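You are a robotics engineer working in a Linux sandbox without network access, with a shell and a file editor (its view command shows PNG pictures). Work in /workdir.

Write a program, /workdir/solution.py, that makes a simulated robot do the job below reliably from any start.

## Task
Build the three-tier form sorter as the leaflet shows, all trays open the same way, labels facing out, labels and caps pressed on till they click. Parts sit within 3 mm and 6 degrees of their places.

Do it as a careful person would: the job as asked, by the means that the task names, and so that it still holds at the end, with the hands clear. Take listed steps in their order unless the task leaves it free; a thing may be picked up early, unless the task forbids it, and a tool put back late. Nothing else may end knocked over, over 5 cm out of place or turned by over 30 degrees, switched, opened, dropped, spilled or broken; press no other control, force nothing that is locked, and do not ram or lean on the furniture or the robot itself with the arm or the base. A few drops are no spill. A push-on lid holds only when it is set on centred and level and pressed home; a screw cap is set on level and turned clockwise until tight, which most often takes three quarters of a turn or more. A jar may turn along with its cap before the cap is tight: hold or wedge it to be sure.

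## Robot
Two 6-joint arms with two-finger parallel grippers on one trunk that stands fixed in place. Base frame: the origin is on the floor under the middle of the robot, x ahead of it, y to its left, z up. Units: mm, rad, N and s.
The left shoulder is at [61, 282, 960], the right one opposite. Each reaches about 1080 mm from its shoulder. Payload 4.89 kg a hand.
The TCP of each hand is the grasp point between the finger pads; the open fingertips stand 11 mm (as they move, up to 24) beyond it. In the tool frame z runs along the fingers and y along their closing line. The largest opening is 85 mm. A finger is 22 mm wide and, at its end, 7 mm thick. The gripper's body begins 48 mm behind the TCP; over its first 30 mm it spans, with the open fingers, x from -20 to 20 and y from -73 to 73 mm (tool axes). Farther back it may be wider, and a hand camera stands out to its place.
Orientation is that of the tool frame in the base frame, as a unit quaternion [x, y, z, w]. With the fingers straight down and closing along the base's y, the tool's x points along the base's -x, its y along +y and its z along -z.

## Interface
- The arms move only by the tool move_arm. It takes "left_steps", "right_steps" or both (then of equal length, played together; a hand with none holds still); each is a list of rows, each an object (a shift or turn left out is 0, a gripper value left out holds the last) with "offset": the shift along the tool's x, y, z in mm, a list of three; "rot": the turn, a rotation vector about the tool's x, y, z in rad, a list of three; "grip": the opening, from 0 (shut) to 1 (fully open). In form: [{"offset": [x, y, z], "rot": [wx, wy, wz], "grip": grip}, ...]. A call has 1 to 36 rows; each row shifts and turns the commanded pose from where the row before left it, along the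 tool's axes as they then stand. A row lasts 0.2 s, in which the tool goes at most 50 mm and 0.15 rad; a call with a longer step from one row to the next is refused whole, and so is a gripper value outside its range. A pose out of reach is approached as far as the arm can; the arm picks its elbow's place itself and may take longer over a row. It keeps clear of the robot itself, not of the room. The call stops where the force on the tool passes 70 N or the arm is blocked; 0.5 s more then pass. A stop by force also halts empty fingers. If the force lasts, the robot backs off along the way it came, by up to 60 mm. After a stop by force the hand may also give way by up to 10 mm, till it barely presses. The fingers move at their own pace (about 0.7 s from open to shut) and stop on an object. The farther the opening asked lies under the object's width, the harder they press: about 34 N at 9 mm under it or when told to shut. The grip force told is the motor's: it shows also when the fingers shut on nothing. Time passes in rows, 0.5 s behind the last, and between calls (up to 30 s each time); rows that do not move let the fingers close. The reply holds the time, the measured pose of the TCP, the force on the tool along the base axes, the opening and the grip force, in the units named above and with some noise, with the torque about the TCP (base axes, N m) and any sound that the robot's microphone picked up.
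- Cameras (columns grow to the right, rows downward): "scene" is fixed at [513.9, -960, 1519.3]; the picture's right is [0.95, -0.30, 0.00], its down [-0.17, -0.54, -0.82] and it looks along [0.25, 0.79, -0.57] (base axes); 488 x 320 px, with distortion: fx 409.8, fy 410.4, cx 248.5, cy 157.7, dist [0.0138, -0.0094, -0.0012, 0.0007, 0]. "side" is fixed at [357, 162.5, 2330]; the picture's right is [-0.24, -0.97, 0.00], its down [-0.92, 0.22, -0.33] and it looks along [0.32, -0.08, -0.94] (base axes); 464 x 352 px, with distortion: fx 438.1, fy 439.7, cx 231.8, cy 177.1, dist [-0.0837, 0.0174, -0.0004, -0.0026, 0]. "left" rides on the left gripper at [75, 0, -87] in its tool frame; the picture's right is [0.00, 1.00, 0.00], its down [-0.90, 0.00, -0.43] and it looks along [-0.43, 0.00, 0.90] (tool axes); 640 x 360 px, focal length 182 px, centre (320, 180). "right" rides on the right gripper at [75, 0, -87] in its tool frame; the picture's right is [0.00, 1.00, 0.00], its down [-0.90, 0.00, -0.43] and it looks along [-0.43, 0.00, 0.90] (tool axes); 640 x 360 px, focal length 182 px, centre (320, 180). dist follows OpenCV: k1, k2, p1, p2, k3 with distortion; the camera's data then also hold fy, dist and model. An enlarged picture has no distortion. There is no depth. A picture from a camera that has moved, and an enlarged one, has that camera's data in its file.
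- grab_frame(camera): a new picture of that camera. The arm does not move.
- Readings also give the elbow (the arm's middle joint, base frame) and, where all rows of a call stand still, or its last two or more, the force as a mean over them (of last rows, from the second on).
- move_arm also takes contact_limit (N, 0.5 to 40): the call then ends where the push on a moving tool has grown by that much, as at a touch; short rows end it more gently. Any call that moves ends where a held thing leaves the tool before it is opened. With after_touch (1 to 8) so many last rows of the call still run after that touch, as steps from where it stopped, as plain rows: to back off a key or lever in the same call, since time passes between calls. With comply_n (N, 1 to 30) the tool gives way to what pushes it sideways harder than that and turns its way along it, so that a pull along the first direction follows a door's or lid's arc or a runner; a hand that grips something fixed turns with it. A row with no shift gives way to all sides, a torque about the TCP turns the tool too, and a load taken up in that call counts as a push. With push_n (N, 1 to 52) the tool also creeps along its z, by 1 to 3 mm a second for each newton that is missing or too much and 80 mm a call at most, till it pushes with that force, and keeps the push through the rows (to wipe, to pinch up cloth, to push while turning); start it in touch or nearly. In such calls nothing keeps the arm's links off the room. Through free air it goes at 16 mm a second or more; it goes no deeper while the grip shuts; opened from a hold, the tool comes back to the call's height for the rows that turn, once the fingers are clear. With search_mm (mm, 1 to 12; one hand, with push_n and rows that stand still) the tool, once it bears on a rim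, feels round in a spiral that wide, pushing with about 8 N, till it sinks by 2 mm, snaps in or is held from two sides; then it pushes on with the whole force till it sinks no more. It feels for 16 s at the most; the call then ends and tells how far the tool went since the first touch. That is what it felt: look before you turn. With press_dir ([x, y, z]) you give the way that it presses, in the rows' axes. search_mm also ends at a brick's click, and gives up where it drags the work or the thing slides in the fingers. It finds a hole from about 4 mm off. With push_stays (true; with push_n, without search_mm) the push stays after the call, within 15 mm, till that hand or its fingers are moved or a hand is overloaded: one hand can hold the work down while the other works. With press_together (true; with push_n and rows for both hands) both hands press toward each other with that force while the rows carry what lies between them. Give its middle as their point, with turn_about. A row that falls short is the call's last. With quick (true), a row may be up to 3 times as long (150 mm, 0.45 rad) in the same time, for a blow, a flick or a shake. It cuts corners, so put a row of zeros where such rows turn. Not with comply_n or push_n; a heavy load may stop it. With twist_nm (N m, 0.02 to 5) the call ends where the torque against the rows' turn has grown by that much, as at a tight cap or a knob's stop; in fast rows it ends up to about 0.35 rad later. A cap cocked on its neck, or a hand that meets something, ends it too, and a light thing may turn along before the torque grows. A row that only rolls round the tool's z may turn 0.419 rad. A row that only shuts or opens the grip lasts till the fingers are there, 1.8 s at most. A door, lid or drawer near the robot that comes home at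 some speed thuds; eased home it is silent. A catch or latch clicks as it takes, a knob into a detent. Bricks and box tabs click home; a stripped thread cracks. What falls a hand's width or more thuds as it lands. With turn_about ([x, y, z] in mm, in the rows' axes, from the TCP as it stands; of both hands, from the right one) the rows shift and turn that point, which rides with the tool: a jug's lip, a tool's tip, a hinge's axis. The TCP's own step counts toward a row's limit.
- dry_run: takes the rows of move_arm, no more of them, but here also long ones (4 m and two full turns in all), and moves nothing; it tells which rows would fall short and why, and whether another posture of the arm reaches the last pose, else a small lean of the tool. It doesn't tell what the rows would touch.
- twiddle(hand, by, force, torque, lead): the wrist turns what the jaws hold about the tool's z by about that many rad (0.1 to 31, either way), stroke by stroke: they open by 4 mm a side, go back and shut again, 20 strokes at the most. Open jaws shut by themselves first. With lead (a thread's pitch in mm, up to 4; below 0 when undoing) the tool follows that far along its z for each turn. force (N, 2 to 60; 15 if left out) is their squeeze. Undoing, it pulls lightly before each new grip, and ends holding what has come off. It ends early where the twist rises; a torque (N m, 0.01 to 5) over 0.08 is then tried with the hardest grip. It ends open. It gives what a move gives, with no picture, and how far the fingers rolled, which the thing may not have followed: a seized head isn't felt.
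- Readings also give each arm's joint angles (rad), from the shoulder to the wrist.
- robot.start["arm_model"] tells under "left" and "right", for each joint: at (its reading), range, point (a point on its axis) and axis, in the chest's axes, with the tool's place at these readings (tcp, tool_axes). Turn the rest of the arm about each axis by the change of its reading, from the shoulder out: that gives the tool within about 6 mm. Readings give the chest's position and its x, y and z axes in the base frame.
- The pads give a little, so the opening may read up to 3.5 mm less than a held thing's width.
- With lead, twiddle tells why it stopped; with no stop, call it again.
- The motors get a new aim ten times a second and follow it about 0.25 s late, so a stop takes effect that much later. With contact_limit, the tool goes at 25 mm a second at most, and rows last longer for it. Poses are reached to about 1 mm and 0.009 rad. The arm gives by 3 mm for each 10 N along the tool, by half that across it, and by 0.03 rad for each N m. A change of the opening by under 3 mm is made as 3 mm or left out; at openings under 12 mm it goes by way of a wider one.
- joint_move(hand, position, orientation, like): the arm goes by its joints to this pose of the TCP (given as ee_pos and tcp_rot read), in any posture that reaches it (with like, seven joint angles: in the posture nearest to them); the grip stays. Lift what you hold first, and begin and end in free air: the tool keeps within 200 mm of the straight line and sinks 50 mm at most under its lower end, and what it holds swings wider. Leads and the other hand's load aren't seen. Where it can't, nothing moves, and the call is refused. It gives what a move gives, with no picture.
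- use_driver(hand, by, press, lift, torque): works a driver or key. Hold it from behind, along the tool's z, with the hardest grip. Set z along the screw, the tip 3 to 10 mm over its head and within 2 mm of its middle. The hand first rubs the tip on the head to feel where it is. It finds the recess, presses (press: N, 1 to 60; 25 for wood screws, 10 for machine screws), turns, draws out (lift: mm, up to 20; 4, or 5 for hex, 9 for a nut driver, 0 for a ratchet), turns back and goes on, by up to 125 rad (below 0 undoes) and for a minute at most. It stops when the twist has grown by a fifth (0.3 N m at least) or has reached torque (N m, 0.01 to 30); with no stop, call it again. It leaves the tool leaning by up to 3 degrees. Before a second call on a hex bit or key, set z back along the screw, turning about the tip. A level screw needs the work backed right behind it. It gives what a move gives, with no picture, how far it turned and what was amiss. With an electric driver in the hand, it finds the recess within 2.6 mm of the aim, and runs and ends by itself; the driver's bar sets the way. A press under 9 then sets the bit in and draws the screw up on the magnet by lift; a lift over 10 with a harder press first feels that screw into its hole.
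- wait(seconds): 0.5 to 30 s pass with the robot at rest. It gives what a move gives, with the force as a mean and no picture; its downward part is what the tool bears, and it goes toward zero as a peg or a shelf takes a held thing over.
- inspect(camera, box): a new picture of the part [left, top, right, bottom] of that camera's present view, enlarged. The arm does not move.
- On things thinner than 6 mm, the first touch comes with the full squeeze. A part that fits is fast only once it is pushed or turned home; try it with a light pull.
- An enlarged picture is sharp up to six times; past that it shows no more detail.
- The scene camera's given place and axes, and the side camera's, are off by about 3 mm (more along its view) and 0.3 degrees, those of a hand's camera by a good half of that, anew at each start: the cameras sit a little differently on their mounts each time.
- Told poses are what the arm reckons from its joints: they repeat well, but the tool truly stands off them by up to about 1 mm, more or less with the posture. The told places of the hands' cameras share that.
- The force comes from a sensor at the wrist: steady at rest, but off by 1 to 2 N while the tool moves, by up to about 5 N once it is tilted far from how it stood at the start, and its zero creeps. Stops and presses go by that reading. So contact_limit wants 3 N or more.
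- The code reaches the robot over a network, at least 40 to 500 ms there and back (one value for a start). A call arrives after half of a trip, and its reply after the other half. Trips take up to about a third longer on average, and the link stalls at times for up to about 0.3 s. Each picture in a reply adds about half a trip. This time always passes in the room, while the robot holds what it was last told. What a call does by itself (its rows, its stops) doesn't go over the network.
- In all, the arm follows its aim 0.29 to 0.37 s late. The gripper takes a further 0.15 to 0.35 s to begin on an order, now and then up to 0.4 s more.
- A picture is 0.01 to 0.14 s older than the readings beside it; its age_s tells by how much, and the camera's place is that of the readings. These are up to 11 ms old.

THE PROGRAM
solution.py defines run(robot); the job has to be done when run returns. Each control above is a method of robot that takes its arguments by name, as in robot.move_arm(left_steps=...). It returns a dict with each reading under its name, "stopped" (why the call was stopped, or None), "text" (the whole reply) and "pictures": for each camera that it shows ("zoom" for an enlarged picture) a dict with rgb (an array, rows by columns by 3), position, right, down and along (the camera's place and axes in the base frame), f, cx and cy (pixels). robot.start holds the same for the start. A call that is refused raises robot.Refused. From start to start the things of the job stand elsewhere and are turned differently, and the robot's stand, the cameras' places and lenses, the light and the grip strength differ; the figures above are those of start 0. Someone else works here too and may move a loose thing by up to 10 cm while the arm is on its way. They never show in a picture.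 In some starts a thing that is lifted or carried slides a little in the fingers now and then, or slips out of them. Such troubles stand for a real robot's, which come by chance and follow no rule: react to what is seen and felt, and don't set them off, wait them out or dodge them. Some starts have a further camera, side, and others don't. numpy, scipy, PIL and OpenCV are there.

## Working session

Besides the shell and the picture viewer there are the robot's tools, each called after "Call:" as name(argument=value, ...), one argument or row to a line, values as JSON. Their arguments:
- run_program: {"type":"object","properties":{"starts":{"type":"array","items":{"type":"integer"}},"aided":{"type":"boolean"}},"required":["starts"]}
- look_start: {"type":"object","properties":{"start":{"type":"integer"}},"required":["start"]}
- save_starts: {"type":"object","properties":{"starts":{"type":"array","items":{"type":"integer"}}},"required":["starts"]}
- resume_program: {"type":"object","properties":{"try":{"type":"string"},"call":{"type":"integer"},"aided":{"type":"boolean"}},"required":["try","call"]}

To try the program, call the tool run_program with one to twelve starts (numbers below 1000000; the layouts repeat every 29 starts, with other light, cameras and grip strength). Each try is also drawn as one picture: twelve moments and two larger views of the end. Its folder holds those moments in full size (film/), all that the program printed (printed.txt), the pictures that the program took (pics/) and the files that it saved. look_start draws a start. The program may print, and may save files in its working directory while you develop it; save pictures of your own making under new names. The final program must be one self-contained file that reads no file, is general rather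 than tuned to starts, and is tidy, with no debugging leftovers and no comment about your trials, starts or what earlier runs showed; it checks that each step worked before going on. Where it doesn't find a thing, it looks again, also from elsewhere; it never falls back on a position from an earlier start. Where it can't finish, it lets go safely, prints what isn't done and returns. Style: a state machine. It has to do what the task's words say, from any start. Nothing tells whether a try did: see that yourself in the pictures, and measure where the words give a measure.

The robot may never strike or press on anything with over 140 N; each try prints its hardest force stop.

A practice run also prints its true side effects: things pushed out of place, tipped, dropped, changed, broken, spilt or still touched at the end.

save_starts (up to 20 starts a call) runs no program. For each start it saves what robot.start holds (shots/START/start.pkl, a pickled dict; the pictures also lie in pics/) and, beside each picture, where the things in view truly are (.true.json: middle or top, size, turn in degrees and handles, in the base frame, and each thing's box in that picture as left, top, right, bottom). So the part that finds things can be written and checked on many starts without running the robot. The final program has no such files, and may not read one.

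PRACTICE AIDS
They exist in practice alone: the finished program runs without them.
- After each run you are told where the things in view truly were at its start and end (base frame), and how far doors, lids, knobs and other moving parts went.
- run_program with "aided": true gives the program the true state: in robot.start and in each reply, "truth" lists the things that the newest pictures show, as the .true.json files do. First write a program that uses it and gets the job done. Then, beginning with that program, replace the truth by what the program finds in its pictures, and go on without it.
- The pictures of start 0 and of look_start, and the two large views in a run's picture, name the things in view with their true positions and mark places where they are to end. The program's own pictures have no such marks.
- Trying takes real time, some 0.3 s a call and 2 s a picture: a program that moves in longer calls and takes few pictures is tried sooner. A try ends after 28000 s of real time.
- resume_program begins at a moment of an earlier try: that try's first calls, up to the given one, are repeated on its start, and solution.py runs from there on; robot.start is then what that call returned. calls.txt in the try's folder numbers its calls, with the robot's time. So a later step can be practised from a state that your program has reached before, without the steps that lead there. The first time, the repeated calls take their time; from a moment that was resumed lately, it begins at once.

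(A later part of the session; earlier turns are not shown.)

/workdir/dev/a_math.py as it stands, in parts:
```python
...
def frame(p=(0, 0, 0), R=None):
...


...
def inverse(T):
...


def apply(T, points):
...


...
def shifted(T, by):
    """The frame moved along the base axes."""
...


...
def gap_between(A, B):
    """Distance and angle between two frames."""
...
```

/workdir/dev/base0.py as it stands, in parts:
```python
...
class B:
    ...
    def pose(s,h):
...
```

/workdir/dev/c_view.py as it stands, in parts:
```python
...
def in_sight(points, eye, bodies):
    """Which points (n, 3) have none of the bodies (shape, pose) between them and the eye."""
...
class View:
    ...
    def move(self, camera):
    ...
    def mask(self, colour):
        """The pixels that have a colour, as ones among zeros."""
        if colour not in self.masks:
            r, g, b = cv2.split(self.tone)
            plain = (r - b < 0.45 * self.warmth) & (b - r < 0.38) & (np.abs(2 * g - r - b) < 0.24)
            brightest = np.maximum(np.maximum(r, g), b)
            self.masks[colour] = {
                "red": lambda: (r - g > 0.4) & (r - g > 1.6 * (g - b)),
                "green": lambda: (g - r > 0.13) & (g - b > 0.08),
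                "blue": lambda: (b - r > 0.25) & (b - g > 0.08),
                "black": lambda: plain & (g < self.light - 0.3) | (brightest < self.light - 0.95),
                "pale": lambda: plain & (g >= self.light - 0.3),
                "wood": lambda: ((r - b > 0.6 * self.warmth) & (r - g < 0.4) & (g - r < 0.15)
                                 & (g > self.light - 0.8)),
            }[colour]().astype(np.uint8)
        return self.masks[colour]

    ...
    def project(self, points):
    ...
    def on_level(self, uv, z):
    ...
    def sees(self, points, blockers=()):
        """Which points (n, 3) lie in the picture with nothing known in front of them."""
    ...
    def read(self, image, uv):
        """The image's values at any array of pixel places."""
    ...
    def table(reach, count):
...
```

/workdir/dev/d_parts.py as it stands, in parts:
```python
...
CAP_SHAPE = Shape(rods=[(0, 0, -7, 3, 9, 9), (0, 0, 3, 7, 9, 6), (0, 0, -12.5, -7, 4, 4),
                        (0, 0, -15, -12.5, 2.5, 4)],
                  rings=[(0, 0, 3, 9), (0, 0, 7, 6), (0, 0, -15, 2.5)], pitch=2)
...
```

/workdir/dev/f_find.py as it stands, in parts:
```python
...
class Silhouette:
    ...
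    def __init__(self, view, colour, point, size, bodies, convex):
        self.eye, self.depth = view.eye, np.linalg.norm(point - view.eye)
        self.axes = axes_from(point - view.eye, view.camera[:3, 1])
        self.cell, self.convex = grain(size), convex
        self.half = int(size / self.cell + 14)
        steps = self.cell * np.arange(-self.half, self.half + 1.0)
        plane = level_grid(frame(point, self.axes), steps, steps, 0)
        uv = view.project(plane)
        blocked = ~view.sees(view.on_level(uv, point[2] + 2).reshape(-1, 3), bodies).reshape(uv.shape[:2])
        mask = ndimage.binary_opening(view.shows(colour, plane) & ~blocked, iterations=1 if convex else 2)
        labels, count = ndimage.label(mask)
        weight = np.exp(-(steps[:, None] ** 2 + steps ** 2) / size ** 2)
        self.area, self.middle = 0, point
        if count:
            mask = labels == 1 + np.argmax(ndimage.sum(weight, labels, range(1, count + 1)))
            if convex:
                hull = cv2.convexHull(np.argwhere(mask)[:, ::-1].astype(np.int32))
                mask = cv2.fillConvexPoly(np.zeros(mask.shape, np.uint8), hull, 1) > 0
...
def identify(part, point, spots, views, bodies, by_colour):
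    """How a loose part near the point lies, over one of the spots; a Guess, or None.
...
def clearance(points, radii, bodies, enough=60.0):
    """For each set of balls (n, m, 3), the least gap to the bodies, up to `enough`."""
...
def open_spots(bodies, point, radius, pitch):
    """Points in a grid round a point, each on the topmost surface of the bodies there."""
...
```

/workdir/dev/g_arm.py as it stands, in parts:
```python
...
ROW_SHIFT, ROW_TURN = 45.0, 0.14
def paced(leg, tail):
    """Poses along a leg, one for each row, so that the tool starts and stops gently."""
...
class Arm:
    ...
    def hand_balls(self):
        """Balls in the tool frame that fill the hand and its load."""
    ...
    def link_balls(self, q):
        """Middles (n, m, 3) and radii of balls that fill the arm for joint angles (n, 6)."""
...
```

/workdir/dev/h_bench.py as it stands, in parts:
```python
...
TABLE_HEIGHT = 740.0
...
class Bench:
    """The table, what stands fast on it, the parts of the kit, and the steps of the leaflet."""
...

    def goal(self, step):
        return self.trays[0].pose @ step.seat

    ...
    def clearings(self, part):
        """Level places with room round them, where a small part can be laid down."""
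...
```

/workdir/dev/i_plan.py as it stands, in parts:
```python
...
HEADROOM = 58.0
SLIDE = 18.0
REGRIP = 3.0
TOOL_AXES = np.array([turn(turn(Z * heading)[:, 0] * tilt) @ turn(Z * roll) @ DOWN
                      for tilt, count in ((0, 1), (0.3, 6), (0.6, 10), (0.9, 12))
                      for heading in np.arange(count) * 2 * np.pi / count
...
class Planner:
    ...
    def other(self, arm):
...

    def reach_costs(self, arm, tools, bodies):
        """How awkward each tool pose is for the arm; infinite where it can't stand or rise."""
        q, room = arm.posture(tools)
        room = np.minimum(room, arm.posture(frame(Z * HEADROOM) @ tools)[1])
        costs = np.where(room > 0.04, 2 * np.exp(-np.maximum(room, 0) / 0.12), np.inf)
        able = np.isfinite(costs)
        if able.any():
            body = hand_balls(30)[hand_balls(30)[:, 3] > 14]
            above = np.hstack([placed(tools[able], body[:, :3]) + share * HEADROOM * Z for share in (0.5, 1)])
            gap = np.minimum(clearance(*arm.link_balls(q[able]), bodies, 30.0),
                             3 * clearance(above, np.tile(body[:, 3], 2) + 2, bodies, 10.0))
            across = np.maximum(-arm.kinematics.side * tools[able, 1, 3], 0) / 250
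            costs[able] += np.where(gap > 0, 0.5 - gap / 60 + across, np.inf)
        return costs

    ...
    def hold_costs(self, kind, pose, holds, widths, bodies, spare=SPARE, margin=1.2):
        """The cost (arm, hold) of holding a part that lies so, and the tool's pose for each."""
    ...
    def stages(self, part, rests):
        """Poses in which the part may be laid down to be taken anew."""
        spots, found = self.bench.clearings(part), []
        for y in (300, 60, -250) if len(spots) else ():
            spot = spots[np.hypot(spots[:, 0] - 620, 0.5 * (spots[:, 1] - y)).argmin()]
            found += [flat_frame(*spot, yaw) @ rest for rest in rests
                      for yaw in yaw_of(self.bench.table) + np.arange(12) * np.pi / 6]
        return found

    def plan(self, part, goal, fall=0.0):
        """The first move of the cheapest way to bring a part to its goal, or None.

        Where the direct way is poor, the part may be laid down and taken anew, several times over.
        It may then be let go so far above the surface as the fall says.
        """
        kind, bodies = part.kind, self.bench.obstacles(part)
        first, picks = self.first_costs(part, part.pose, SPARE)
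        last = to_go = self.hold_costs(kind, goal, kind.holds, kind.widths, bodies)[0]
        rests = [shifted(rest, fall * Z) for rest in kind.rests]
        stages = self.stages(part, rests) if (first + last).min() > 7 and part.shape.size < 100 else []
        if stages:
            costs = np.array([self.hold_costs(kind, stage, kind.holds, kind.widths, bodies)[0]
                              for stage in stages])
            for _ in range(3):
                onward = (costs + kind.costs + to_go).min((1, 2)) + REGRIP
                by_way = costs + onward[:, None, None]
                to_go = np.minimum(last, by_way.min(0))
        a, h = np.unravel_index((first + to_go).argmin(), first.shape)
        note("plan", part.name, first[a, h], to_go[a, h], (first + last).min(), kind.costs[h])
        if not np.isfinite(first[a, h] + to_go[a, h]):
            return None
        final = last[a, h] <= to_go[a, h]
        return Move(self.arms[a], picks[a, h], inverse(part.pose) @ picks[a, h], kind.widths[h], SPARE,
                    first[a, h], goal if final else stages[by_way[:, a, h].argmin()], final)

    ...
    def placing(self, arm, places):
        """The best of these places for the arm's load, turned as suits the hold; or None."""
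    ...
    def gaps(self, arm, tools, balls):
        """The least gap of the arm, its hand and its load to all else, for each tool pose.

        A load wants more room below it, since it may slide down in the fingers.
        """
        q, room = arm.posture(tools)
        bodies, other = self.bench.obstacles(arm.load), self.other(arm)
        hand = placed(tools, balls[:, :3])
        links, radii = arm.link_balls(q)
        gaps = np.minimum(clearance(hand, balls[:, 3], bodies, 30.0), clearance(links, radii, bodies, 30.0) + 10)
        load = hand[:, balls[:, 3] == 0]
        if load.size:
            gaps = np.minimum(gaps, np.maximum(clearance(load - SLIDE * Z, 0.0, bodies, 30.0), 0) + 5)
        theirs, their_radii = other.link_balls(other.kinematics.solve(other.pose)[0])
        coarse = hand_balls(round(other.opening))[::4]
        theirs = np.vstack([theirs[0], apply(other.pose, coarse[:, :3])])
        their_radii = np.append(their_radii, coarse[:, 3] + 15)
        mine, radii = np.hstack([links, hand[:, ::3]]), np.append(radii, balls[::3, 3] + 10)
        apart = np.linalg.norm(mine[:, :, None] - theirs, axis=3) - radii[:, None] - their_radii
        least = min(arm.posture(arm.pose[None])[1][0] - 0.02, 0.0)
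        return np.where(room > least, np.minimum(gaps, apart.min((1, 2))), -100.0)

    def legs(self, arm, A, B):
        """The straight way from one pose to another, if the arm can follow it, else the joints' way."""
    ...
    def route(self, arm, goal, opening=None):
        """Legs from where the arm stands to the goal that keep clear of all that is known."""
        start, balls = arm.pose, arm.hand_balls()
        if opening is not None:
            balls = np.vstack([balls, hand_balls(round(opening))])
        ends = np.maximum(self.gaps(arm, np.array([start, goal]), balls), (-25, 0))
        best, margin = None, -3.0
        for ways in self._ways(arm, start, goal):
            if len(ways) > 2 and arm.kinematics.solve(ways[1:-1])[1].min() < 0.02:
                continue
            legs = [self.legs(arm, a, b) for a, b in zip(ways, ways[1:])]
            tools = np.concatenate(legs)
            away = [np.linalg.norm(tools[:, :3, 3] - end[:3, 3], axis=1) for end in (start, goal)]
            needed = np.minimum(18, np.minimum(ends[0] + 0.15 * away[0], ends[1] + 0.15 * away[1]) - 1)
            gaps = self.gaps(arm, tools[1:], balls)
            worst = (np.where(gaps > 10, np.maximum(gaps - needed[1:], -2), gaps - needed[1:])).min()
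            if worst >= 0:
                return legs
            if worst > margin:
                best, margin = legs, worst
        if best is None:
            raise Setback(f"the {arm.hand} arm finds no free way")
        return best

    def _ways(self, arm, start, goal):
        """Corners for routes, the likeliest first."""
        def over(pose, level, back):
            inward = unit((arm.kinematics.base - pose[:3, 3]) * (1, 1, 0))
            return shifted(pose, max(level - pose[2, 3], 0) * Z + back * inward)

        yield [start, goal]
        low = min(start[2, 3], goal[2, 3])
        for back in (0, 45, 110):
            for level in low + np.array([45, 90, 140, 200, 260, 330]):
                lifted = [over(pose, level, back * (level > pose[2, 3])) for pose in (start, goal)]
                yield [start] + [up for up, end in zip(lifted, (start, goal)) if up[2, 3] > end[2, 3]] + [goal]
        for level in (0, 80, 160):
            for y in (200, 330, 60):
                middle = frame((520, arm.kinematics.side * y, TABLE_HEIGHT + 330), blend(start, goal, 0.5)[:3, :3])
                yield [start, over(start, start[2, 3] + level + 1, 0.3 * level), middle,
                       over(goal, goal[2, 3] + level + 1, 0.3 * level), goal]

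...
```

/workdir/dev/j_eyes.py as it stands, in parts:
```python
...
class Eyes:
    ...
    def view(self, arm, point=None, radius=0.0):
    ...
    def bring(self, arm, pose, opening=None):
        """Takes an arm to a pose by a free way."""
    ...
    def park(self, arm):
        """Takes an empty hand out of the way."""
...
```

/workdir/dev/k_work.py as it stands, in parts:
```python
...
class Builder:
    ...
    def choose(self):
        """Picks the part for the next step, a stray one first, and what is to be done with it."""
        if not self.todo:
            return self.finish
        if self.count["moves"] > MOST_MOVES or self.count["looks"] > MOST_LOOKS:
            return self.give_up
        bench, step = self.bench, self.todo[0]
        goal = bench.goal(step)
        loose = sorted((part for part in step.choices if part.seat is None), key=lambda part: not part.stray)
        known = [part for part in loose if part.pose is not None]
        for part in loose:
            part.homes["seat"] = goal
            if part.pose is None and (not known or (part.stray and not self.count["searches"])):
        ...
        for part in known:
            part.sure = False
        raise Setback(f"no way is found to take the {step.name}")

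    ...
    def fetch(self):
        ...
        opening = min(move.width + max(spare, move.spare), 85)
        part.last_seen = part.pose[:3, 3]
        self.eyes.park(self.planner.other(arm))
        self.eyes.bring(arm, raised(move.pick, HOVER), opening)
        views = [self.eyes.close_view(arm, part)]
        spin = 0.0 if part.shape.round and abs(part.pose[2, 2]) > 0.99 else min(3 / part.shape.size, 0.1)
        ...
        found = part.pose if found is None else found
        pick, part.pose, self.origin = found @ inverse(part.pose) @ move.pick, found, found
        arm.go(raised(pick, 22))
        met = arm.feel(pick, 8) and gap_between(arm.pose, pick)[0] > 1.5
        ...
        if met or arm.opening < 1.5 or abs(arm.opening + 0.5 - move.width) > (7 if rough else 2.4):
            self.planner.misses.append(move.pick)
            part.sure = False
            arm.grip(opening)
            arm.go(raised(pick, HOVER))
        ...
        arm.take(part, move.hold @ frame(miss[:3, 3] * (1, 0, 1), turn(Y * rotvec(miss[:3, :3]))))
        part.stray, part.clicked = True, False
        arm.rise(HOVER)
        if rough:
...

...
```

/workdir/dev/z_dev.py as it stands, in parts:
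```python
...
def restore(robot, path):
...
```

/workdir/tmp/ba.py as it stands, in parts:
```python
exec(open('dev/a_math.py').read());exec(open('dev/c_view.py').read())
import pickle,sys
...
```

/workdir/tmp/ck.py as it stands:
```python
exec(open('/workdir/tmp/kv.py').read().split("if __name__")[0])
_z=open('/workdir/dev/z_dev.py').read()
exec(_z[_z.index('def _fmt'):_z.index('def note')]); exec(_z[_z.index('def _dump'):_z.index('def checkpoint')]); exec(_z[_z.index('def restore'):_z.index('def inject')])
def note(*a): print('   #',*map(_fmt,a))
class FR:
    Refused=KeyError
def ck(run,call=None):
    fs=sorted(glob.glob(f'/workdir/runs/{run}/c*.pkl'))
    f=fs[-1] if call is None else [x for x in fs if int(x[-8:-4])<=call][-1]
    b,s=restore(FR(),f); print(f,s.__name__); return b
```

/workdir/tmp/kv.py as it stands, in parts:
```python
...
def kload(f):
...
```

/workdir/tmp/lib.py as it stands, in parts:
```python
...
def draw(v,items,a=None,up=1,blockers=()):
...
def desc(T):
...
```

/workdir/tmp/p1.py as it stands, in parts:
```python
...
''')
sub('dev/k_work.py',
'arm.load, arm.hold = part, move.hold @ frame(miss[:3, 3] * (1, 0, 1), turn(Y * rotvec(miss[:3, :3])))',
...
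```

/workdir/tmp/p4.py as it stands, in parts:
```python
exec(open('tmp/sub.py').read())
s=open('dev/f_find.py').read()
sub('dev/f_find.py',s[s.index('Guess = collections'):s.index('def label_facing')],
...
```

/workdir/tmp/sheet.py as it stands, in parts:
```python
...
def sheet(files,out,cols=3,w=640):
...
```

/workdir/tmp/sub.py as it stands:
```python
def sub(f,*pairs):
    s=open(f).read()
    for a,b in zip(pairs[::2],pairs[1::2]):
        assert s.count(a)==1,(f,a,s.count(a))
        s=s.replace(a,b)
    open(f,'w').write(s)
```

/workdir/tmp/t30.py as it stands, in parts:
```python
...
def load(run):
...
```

```bash
cd /workdir && python3 - <<'E'
exec(open('tmp/sub.py').read())
sub('dev/k_work.py','''        pick, part.pose, self.origin = found @ inverse(part.pose) @ move.pick, found, found
''','''        pick, part.pose = found @ inverse(part.pose) @ move.pick, found
        self.origin = pick @ inverse(move.hold)
''')
sub('dev/i_plan.py','''    def reach_costs(self, arm, tools, bodies):
''','''    def link_gaps(self, arm, q, bodies):
        """The least gap of the arm's links to the bodies, with more leeway for all but the backdrop."""
        links, radii = arm.link_balls(q)
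        work = [body for body in bodies if all(body is not each for each in self.bench.backdrop)]
        return np.minimum(clearance(links, radii + 10, work, 30.0), clearance(links, radii, self.bench.backdrop, 30.0))

    def reach_costs(self, arm, tools, bodies):
''','''np.minimum(clearance(*arm.link_balls(q[able]), bodies, 30.0),''','''np.minimum(self.link_gaps(arm, q[able], bodies),''',
'''clearance(links, radii, bodies, 30.0) + 10)''','''self.link_gaps(arm, q, bodies) + 10)''',
'''        """Poses in which the part may be laid down to be taken anew."""
        spots, found = self.bench.clearings(part), []
''','''        """Poses in which the part may be laid down to be taken anew; one that rolls, well off the edge."""
        spots, found = self.bench.clearings(part), []
        inland = apply(inverse(self.bench.table), spots)[:, 0] > 130
        if part.shape.round and inland.any():
            spots = spots[inland]
''')
sub('dev/f_find.py','''        blocked = ~view.sees(view.on_level(uv, point[2] + 2).reshape(-1, 3), bodies).reshape(uv.shape[:2])
''','''        hidden = ~view.sees(view.on_level(uv, point[2] + 2).reshape(-1, 3), bodies)
        past_table = in_sight(view.on_level(uv, TABLE_HEIGHT - 5).reshape(-1, 3), view.eye, bodies)
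        blocked = (hidden | past_table & (colour == "black")).reshape(uv.shape[:2])
''')
E
grep -n "TABLE_HEIGHT =" dev/*.py; ls runs/027_start43/k05[0-3]*; cat > tmp/t34.py <<'E'
exec(open('/workdir/tmp/kv.py').read().split("if __name")[0])
B=Bench(); ims=[]
for f in sys.argv[1:]:
    k=kload(f); p=next(q for q in B.parts if q.name==k['part'])
    g=identify(p,k['point'],open_spots(k['bodies'],k['point'],p.shape.size+25,3),k['views'],k['bodies'],True)
    print(f[-26:-12],k['point'].round(),'->',g and (desc(g.pose),round(g.merit,2),round(g.margin,2),g.flat))
    ims+=[draw(v,[(p.shape,g.pose)] if g else [],blockers=k['bodies'])[:,130:510] for v in k['views'][:3]]
sheet(ims,'tmp/a.png',6,260)
E
python3 tmp/t34.py runs/027_start43/k05[12]6_examine.pkl $(ls runs/027_start43/k0[5-7]*_examine.pkl | tail -n +4 | head -8)
```

```text
dev/h_bench.py:5:TABLE_HEIGHT = 740.0
runs/027_start43/k0500_examine.pkl
runs/027_start43/k0502_refit.pkl
runs/027_start43/k0516_examine.pkl
runs/027_start43/k0520_search.pkl
runs/027_start43/k0526_examine.pkl
runs/027_start43/k0530_search.pkl
runs/027_start43/k0536_examine.pkl
_start43/k0516 [ 622. -249.  770.] -> ('[588.78 -273.64 748.98] yaw 118.37 tilt 90.01', np.float64(2.7), np.float64(0.41), True)
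_start43/k0526 [ 588. -274.  749.] -> ('[588.83 -273.50 748.78] yaw -68.08 tilt 90.02', np.float64(2.63), np.float64(0.54), True)
_start43/k0536 [812. -87. 764.] -> None
_start43/k0554 [ 745. -101.  756.] -> ('[783.88 -77.46 749.46] yaw -45.26 tilt 89.43', np.float64(1.28), np.float64(0.02), True)
_start43/k0564 [939. -74. 771.] -> ('[898.65 -28.71 747.45] yaw -22.11 tilt 91.82', np.float64(1.0), np.float64(0.02), False)
_start43/k0570 [828. -86. 762.] -> None
_start43/k0598 [709.  78. 755.] -> ('[707.51 78.97 749.00] yaw -134.95 tilt 89.53', np.float64(1.02), np.float64(0.05), True)
_start43/k0604 [709.  78. 755.] -> None
_start43/k0614 [ 588. -274.  748.] -> ('[589.44 -273.12 748.76] yaw 131.15 tilt 90.12', np.float64(2.53), np.float64(0.42), True)
_start43/k0620 [893. -92. 756.] -> None
```

View /workdir/tmp/a.png

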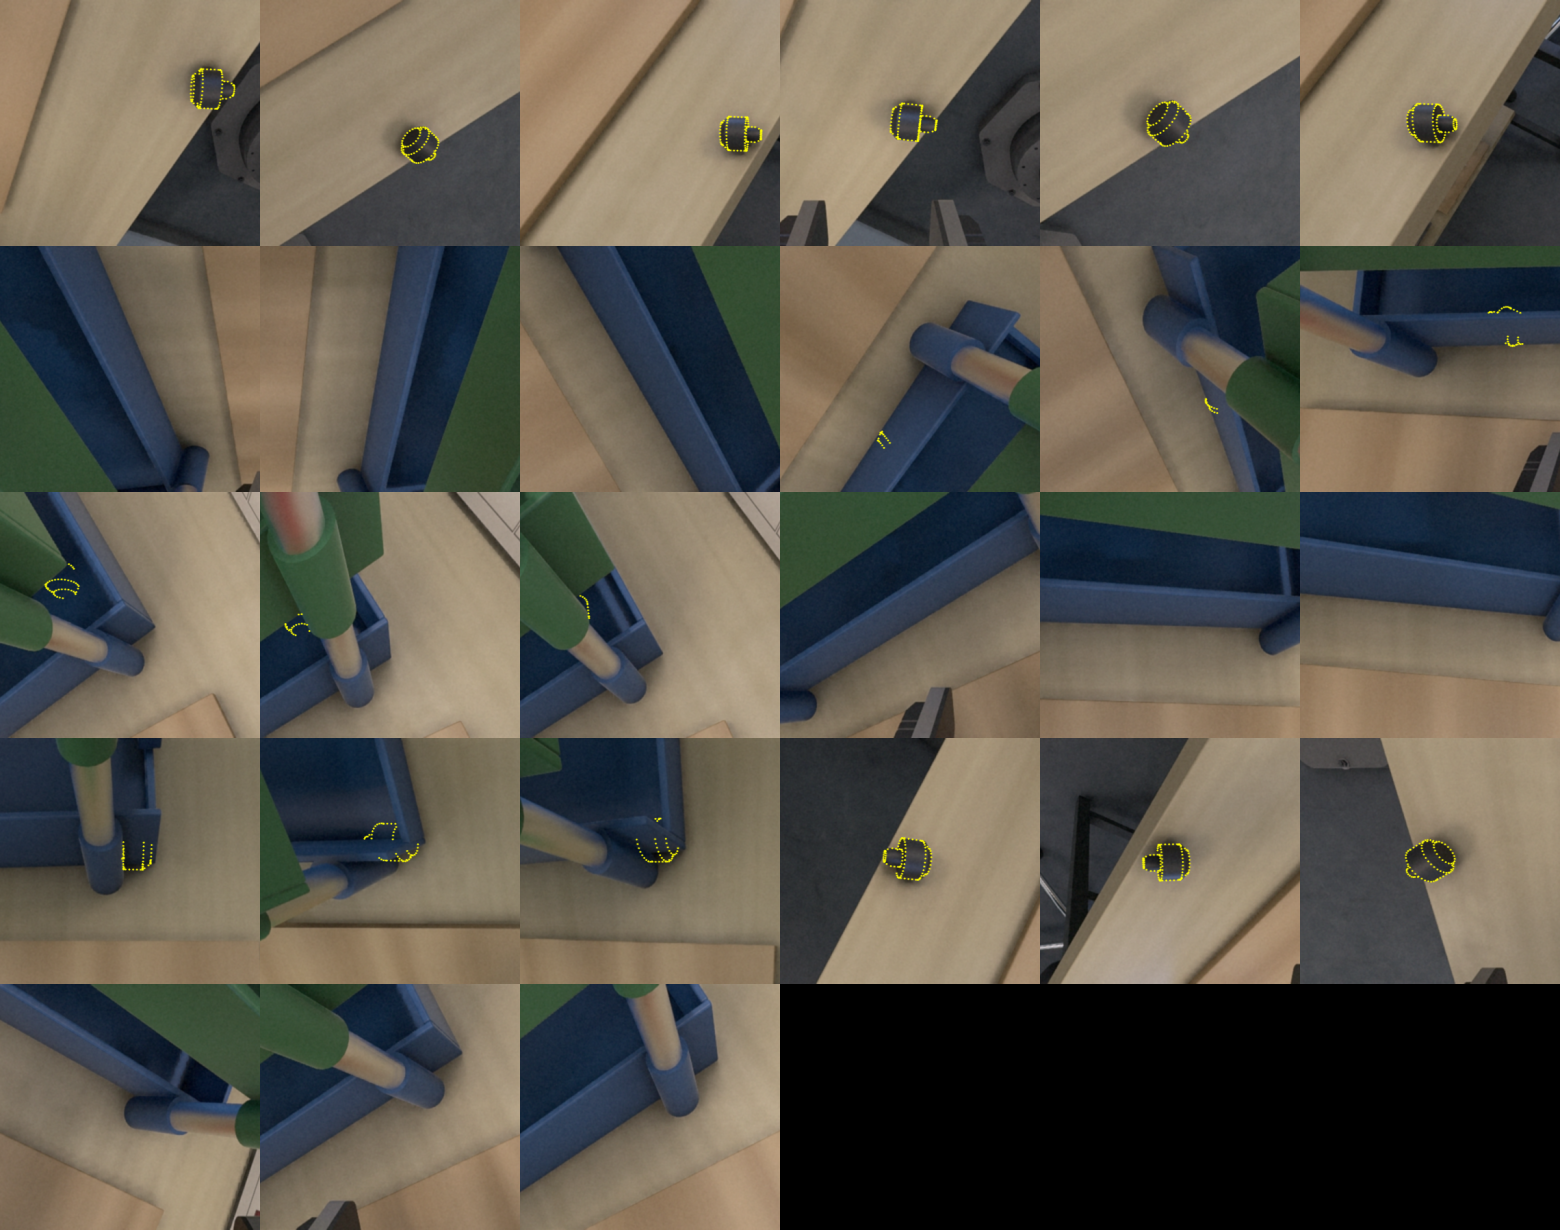

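```bash
cd /workdir && cat > tmp/t35.py <<'E'
exec(open('/workdir/tmp/kv.py').read().split("if __name")[0])
T=[]
for f in sorted(glob.glob('runs/02[257]_start*/k*_examine.pkl')):
    k=pickle.load(open(f,'rb'))
    if k['part']!='cap' or len(k['views'])<2: continue
    false='start43' in f and int(f[-16:-12])>527
    if k['pose'] is None and not false: continue
    k=kload(f); o=[]
    for v in k['views']:
        if false: t=v.tone.reshape(-1,3)[::7]
        else:
            P=apply(k['pose'],.8*CAP_SHAPE.points); P=P[v.sees(P,k['bodies'])]; t=v.read(v.tone,v.project(P))
        r,g,b=t.T; plain=(r-b<.45*v.warmth)&(b-r<.38)&(np.abs(2*g-r-b)<.24)
        d=(t.max(1)<v.light-.95)&~plain
        o.append(t[d]); 
    t=np.vstack(o)
    if len(t)>10: print(f[5:-12],false,len(t),np.percentile(t[:,2]-t[:,0],[5,50,95]).round(2),np.percentile(t[:,1]-t[:,0],[5,50,95]).round(2))
E
python3 tmp/t35.py | head -50
```

```text
022_start13/k0374 False 53 [-0.33 -0.29 -0.24] [-0.14 -0.12 -0.09]
022_start13/k0390 False 46 [-0.35 -0.27 -0.22] [-0.15 -0.11 -0.09]
022_start13/k0408 False 50 [-0.31 -0.25 -0.22] [-0.13 -0.1  -0.07]
022_start13/k0462 False 43 [-0.27 -0.23 -0.17] [-0.09 -0.06 -0.03]
022_start13/k0480 False 50 [-0.29 -0.26 -0.23] [-0.12 -0.1  -0.08]
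022_start14/k0373 False 64 [-0.3  -0.23 -0.18] [-0.1  -0.06 -0.02]
022_start14/k0399 False 69 [-0.36 -0.28 -0.21] [-0.15 -0.1  -0.06]
022_start14/k0418 False 73 [-0.36 -0.31 -0.26] [-0.15 -0.12 -0.08]
022_start14/k0436 False 27 [-0.32 -0.24 -0.22] [-0.14 -0.11 -0.09]
022_start14/k0491 False 49 [-0.28 -0.22 -0.17] [-0.1  -0.06 -0.02]
022_start14/k0509 False 51 [-0.3  -0.25 -0.22] [-0.14 -0.1  -0.06]
022_start14/k0540 False 28 [-0.51 -0.28 -0.24] [-0.19 -0.13 -0.09]
022_start14/k0557 False 30 [-0.27 -0.23 -0.2 ] [-0.1  -0.07 -0.05]
022_start14/k0575 False 45 [-0.24 -0.21 -0.18] [-0.08 -0.07 -0.05]
022_start16/k0490 False 94 [-0.3  -0.23 -0.18] [-0.13 -0.08 -0.05]
022_start16/k0507 False 75 [-0.25 -0.21 -0.15] [-0.09 -0.07 -0.05]
022_start16/k0603 False 48 [-0.28 -0.2   0.43] [-0.08 -0.05  0.19]
022_start16/k0619 False 107 [-0.31 -0.23 -0.15] [-0.09 -0.07 -0.04]
022_start16/k0638 False 74 [-0.28 -0.24 -0.16] [-0.09 -0.07 -0.04]
022_start16/k0666 False 62 [-0.23 -0.17 -0.15] [-0.07 -0.06 -0.04]
022_start16/k0682 False 42 [-0.28 -0.21 -0.15] [-0.09 -0.07 -0.05]
022_start17/k0403 False 57 [-0.24 -0.21 -0.16] [-0.08 -0.06 -0.04]
022_start17/k0419 False 53 [-0.35 -0.27 -0.21] [-0.14 -0.11 -0.08]
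022_start17/k0437 False 46 [-0.35 -0.26 -0.2 ] [-0.15 -0.11 -0.08]
022_start17/k0484 False 77 [-0.38 -0.32 -0.28] [-0.19 -0.15 -0.11]
022_start17/k0508 False 80 [-0.38 -0.31 -0.23] [-0.17 -0.14 -0.11]
022_start17/k0526 False 41 [-0.32 -0.24 -0.21] [-0.16 -0.12 -0.09]
022_start17/k0557 False 49 [-0.23 -0.19 -0.15] [-0.07 -0.05 -0.03]
022_start17/k0575 False 50 [-0.32 -0.26 -0.22] [-0.13 -0.11 -0.08]
022_start17/k0605 False 34 [-0.33 -0.27 -0.21] [-0.15 -0.11 -0.06]
022_start17/k0623 False 43 [-0.33 -0.23 -0.21] [-0.16 -0.11 -0.08]
022_start19/k0363 False 62 [-0.27 -0.19 -0.16] [-0.09 -0.05 -0.03]
022_start19/k0381 False 54 [-0.33 -0.28 -0.21] [-0.13 -0.1  -0.07]
022_start19/k0437 False 62 [-0.27 -0.21 -0.16] [-0.08 -0.07 -0.04]
022_start19/k0455 False 59 [-0.35 -0.31 -0.22] [-0.15 -0.11 -0.08]
022_start20/k0523 False 62 [-0.23 -0.19 -0.15] [-0.07 -0.05 -0.03]
022_start20/k0541 False 60 [-0.31 -0.25 -0.21] [-0.12 -0.1  -0.08]
022_start20/k0574 False 85 [-0.28 -0.21 -0.15] [-0.08 -0.06 -0.04]
022_start20/k0592 False 59 [-0.3  -0.27 -0.2 ] [-0.13 -0.1  -0.09]
022_start22/k0514 False 57 [-0.34 -0.27 -0.22] [-0.11 -0.08 -0.05]
022_start22/k0531 False 14 [-0.17 -0.15 -0.14] [-0.04 -0.01  0.02]
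022_start22/k0549 False 35 [-0.25 -0.17 -0.14] [-0.05 -0.02  0.02]
022_start22/k0613 False 63 [-0.27 -0.19 -0.16] [-0.08 -0.05 -0.01]
022_start22/k0629 False 33 [-0.22 -0.18 -0.15] [-0.06 -0.04 -0.  ]
022_start22/k0661 False 76 [-0.49 -0.36 -0.23] [-0.21 -0.14 -0.08]
022_start22/k0679 False 63 [-0.29 -0.23 -0.15] [-0.11 -0.06 -0.03]
022_start24/k0380 False 41 [-0.31 -0.23 -0.19] [-0.12 -0.08 -0.06]
022_start24/k0398 False 24 [-0.26 -0.22 -0.18] [-0.09 -0.07 -0.04]
022_start24/k0452 False 66 [-0.37 -0.31 -0.25] [-0.19 -0.16 -0.13]
022_start24/k0470 False 44 [-0.27 -0.19 -0.16] [-0.09 -0.08 -0.06]Exception ignored on flushing sys.stdout:
BrokenPipeError: [Errno 32] Broken pipe
```

```bash
cd /workdir && python3 tmp/t35.py > tmp/o.txt; grep True tmp/o.txt | head -14; grep False tmp/o.txt | tr -d '[]' | awk '$6>0.1 || $9>0.1'
```

```text
027_start43/k0536 True 2290 [0.04 0.65 0.84] [0.17 0.33 0.45]
027_start43/k0554 True 3173 [0.01 0.22 0.85] [0.21 0.39 0.56]
027_start43/k0564 True 11710 [-0.02  0.68  0.88] [0.25 0.39 0.5 ]
027_start43/k0570 True 2186 [0.41 0.75 0.91] [0.18 0.35 0.5 ]
027_start43/k0598 True 3614 [-0.07  0.16  0.75] [0.17 0.32 0.53]
027_start43/k0614 True 392 [-0.29 -0.19 -0.15] [-0.12 -0.07 -0.02]
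027_start43/k0620 True 5342 [0.07 0.68 0.86] [0.18 0.36 0.57]
027_start43/k0639 True 7344 [-0.24  0.1   0.7 ] [-0.19  0.36  0.51]
027_start43/k0673 True 5189 [-0.03  0.49  0.72] [0.14 0.31 0.52]
027_start43/k0679 True 2579 [-0.06  0.38  0.72] [0.15 0.3  0.56]
027_start43/k0690 True 4635 [-0.06  0.07  0.67] [0.17 0.31 0.6 ]
027_start43/k0701 True 283 [-0.29 -0.2  -0.15] [-0.13 -0.07 -0.01]
027_start43/k0707 True 6612 [0.06 0.66 0.84] [0.17 0.35 0.52]
027_start43/k0726 True 10092 [-0.05  0.1   0.77] [0.18 0.37 0.5 ]
022_start16/k0603 False 48 -0.28 -0.2   0.43 -0.08 -0.05  0.19
022_start26/k0651 False 136 -0.1   0.49  0.87 0.25 0.43 0.53
025_start49/k0468 False 37 0.28 0.44 0.68 0.11 0.2  0.27
025_start58/k0501 False 11 0.38 0.42 0.56 0.13 0.15 0.21
025_start58/k0507 False 32 -0.2  -0.19  0.49 -0.08 -0.06  0.19
027_start42/k0502 False 22 0.38 0.42 0.66 0.16 0.19 0.33
027_start52/k0543 False 36 -0.28  0.45  0.66 -0.09  0.19  0.34
```

```bash
cd /workdir && python3 - <<'E'
exec(open('tmp/sub.py').read())
sub('dev/c_view.py','''                "black": lambda: plain & (g < self.light - 0.3) | (brightest < self.light - 0.95),
''','''                "black": lambda: (plain & (g < self.light - 0.3)
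                                  | (brightest < self.light - 0.95) & (g - r < 0.15) & (r - g < 0.3)),
''')
E
python3 tmp/t34.py runs/022_start26/k0651_examine.pkl runs/025_start49/k0468_examine.pkl runs/027_start52/k0543_examine.pkl runs/027_start42/k0502_examine.pkl $(ls runs/027_start43/k0[5-7]*_examine.pkl | tail -n +4 | tail -6)
```

```text
_start26/k0651 [906. 151. 841.] -> None
_start49/k0468 [726. 113. 757.] -> None
_start52/k0543 [751. 185. 762.] -> ('[782.08 170.02 749.55] yaw 12.17 tilt 91.60', np.float64(0.99), np.float64(0.09), True)
_start42/k0502 [737. 123. 761.] -> ('[764.94 119.93 781.49] yaw -154.83 tilt 133.18', np.float64(0.96), np.float64(0.11), False)
_start43/k0690 [706.  77. 749.] -> None
_start43/k0701 [ 588. -274.  749.] -> ('[589.31 -272.81 748.94] yaw -36.74 tilt 89.42', np.float64(2.57), np.float64(0.42), True)
_start43/k0707 [892. -91. 757.] -> None
_start43/k0726 [709.  82. 857.] -> None
_start43/k0761 [711.  89. 755.] -> ('[720.18 65.51 744.31] yaw -85.13 tilt 87.68', np.float64(0.74), np.float64(0.66), False)
_start43/k0777 [908.  69. 770.] -> None
```

View /workdir/tmp/a.png

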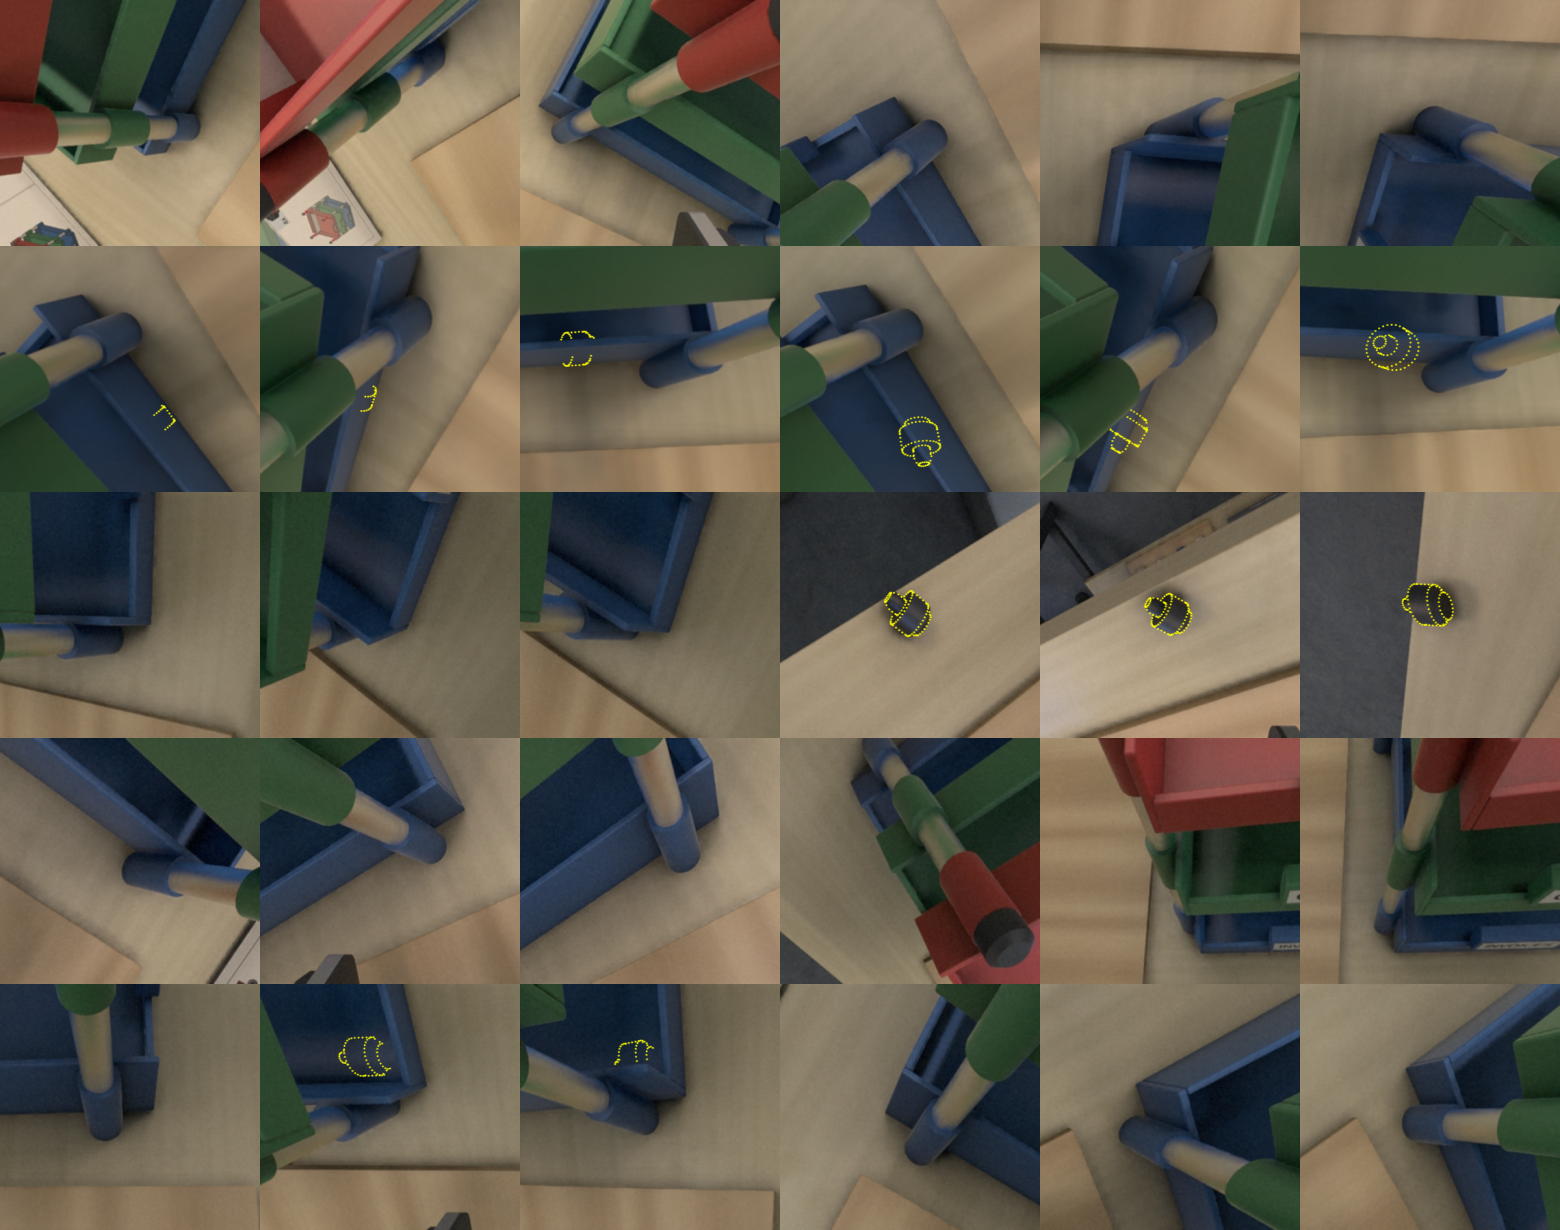

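```bash
cd /workdir && python3 - <<'E'
exec(open('tmp/sub.py').read())
sub('dev/k_work.py','''        part.last_seen = part.pose[:3, 3]
        self.eyes.park(self.planner.other(arm))
        self.eyes.bring(arm, raised''','''        part.last_seen = part.pose[:3, 3]
        self.planner.misses.append(move.pick)
        self.eyes.park(self.planner.other(arm))
        self.eyes.bring(arm, raised''','''            self.planner.misses.append(move.pick)
            part.sure = False
''','''            part.sure = False
''','''        part.stray, part.clicked = True, False
''','''        self.planner.misses.pop()
        part.stray, part.clicked = True, False
''')
E
cat > tmp/t36.py <<'E'
exec(open('/workdir/tmp/ck.py').read())
def note(*a): pass
import matplotlib; matplotlib.use('Agg'); import matplotlib.pyplot as P
E
python3 -c "import matplotlib" ; cat > tmp/t36.py <<'E'
exec(open('/workdir/tmp/ck.py').read())
def note(*a): pass
im=np.full((900,1300,3),255,np.uint8); col=dict(cap=(0,0,0),label=(255,0,0),riser=(160,160,160),divider=(0,160,255),tray=(0,170,0)); S=collections.defaultdict(list)
for d in sorted(glob.glob('runs/027_start*'))[:8]:
    for l in open(d+'/log.txt'):
        if '== carry' not in l: continue
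        c=int(l.split()[0]); b,s=restore(FR(),f'{d}/c{c:04d}.pkl')
        if s.__name__!='carry': continue
        arm=b.move.arm; p=b.part
        place=b.planner.placing(arm,[b.bench.goal(b.todo[0]) if b.move.final else b.move.place])
        if place is None: print('noplace',d,c,p.name); continue
        try: legs=b.planner.route(arm,shifted(place,Z*min(p.kind.entry+40,HEADROOM))@arm.hold)
        except Setback: print('noway',d,c,p.name); continue
        T=np.array([q for leg in legs for q in paced(leg,False)])@inverse(arm.hold); L=apply(inverse(b.bench.table),T[:,:3,3]); k=p.name.split()[-1]
        S[k].append((len(L),L[:,2].mean(),L[:,2].max(),L[:,0].min()))
        for pts in (np.c_[-L[:,1]+50,480-L[:,0]],np.c_[-L[:,1]+50,880-L[:,2]]): cv2.polylines(im,[pts.astype(np.int32)],False,col[k],1)
cv2.line(im,(0,480),(1300,480),(0,0,255)); cv2.line(im,(0,880),(1300,880),(0,0,255)); cv2.imwrite('tmp/a.png',im[...,::-1])
for k,v in S.items(): print(k,len(v),np.mean(v,0).round(),np.min(v,0).round())
E
time python3 tmp/t36.py
```

```text
label 55 [ 28. 131. 149.  59.] [  1.  61.  64. -58.]
riser 65 [ 20. 135. 160. 190.] [ 10. 120. 133.  90.]
tray 16 [ 15. 169. 194. 215.] [ 13. 130. 141. 201.]
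divider 8 [ 24. 244. 273. 196.] [ 23. 243. 272. 174.]
cap 47 [ 20. 190. 230. 182.] [ 2. 60. 65. 11.]Traceback (most recent call last):
  File "<string>", line 1, in <module>
    import matplotlib
ModuleNotFoundError: No module named 'matplotlib'

real	1m50.785s
user	1m46.529s
sys	0m0.376s
```

View /workdir/tmp/a.png

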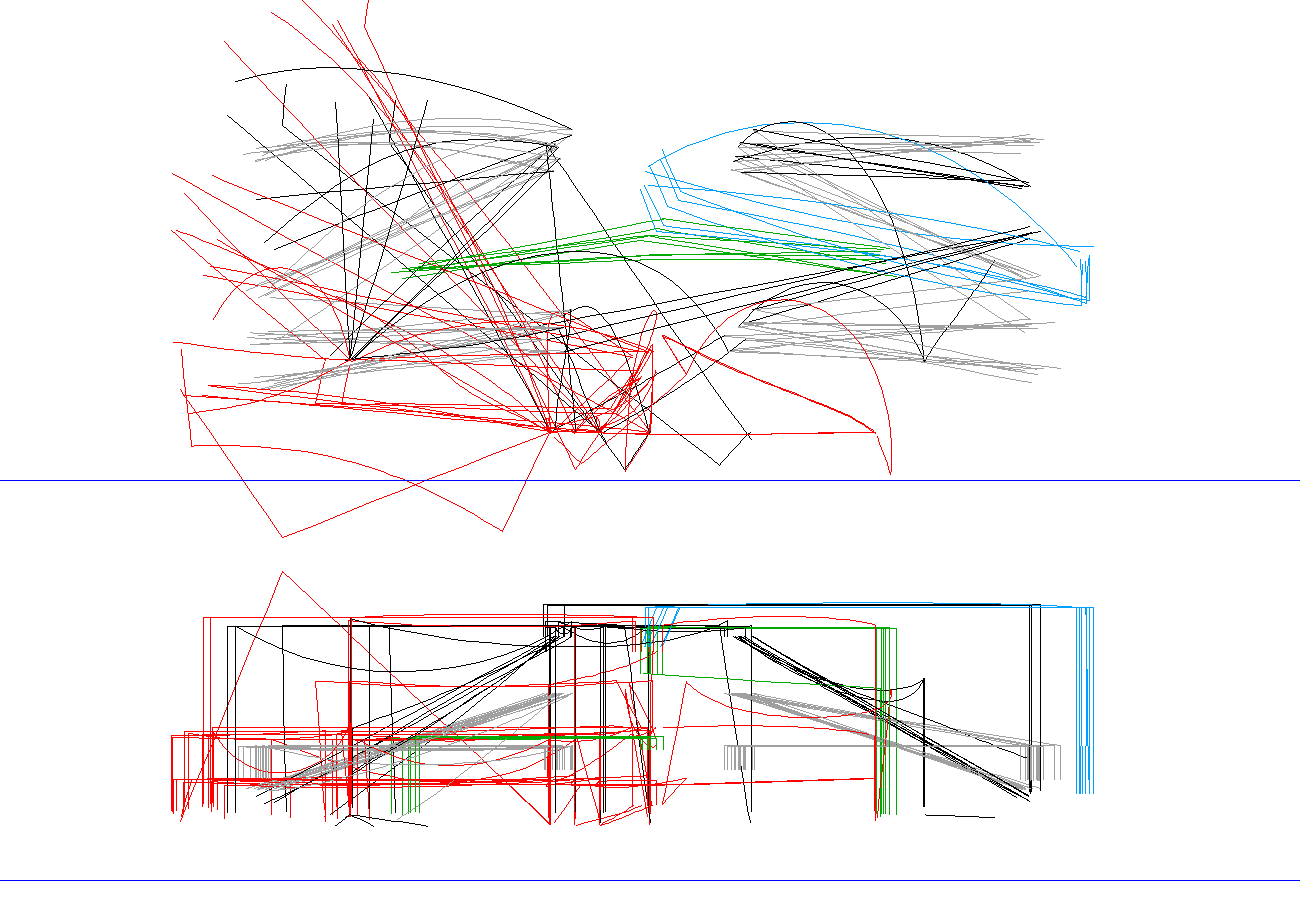

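```bash
cd /workdir && python3 - <<'E'
exec(open('tmp/sub.py').read())
sub('dev/i_plan.py','''        for ways in self._ways(arm, start, goal):
''','''        for ways in self.ways(arm, start, goal) if arm.load is None else self.laden_ways(arm, start, goal):
''','''    def _ways(self, arm, start, goal):
''','''    def laden_ways(self, arm, start, goal):
        """Corners for routes with a load: those first on which it stays low and well over the table."""
        def hazard(a, b):
            distance, angle = gap_between(a, b)
            inland, _, height = apply(inverse(self.bench.table), np.linspace(a[:3, 3], b[:3, 3], 5)).T
            return (3 + max(distance / ROW_SHIFT, angle / ROW_TURN)) * np.exp(-2.5 * inland / height).mean()

        found = list(self.ways(arm, start, goal))
        for share, lift in itertools.product((0.3, 0.6), (15, 70)):
            turned = frame(start[:3, 3] + share * (goal - start)[:3, 3] * (1, 1, 0) + lift * Z, goal[:3, :3])
            if self.gaps(arm, self.legs(arm, start, turned), arm.hand_balls()).min() > 18:
                found += [[start, *rest] for rest in itertools.islice(self.ways(arm, turned, goal), 7)]
        return sorted(found, key=lambda corners: sum(map(hazard, corners, corners[1:])))

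    def ways(self, arm, start, goal):
''',
'''        """Poses in which the part may be laid down to be taken anew; one that rolls, well off the edge."""
        spots, found = self.bench.clearings(part), []
        inland = apply(inverse(self.bench.table), spots)[:, 0] > 130
        if part.shape.round and inland.any():
            spots = spots[inland]
        for y in (300, 60, -250) if len(spots) else ():
            spot = spots[np.hypot(spots[:, 0] - 620, 0.5 * (spots[:, 1] - y)).argmin()]
''','''        """Poses in which the part may be laid down to be taken anew; one that rolls, well off the edge."""
        spots, found = self.bench.clearings(part), []
        if part.shape.round and self.bench.inland(spots).any():
            spots = spots[self.bench.inland(spots)]
        nearest = {np.hypot(spots[:, 0] - x, 0.5 * (spots[:, 1] - y)).argmin() for x, y in STAGES if len(spots)}
        for spot in spots[sorted(nearest)]:
''','''REGRIP = 3.0
''','''REGRIP = 3.0
STAGES = [(740, 300), (740, -280), (620, 300), (620, 60), (620, -250)]
''','''self.hold_costs(kind, stage, kind.holds, kind.widths, bodies)[0]
                              for stage in stages])''','''self.hold_costs(kind, stage, kind.holds, kind.widths, bodies)[0]
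                              + 0.5 * ~self.bench.inland(stage[:3, 3]) for stage in stages])''')
sub('dev/h_bench.py','''    def goal(self, step):
''','''    def inland(self, points):
        """Whether points lie well behind the table's front edge."""
        return apply(inverse(self.table), points)[..., 0] > 130

    def goal(self, step):
''')
E
time python3 tmp/t36.py
cat > tmp/t37.py <<'E'
# replan all moves of past runs
exec(open('/workdir/tmp/ck.py').read())
def note(*a): pass
import time
for d in sorted(glob.glob(sys.argv[1]))[int(sys.argv[2])::2]:
    o=[]
    for l in open(d+'/log.txt'):
        if '== fetch' not in l: continue
        c=int(l.split()[0]); b,s=restore(FR(),f'{d}/c{c:04d}.pkl')
        if s.__name__!='fetch' or b.part.name=='riser' or b.move.place is None: continue
        t=time.time(); g=b.bench.goal(b.todo[0]); m=b.planner.plan(b.part,g) or b.planner.plan(b.part,g,4.)
        o.append(f"{c}{b.part.name.split()[-1][0]}:"+('NONE' if m is None else (f"{b.move.risk:.1f}>{m.risk:.1f}" if abs(m.risk-b.move.risk)>.7 else '')+('' if m.final else f"@{m.place[0,3]:.0f},{m.place[1,3]:.0f}")+'!'*int(m.final!=b.move.final)))
    print(d[5:],*[x for x in o if x[-1]!=':'],flush=True)
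E
(python3 tmp/t37.py 'runs/027*' 0 > tmp/o0.txt & python3 tmp/t37.py 'runs/027*' 1 > tmp/o1.txt; wait; cat tmp/o0.txt tmp/o1.txt)
```

```text
label 55 [ 29. 113. 148.  58.] [   1.   59.   64. -103.]
riser 65 [ 21. 131. 163. 190.] [ 11.  84. 133.  90.]
tray 16 [ 15. 167. 191. 212.] [ 13. 130. 141. 162.]
divider 8 [ 24. 244. 273. 196.] [ 23. 243. 272. 174.]
cap 47 [ 22. 158. 221. 181.] [ 2. 63. 65.  9.]
Still running in the background as job /tmp/bash_jobs.1000/ecfe20b6beb4 (pid 6478).
real	2m10.102s
user	2m5.964s
sys	0m0.405s
```

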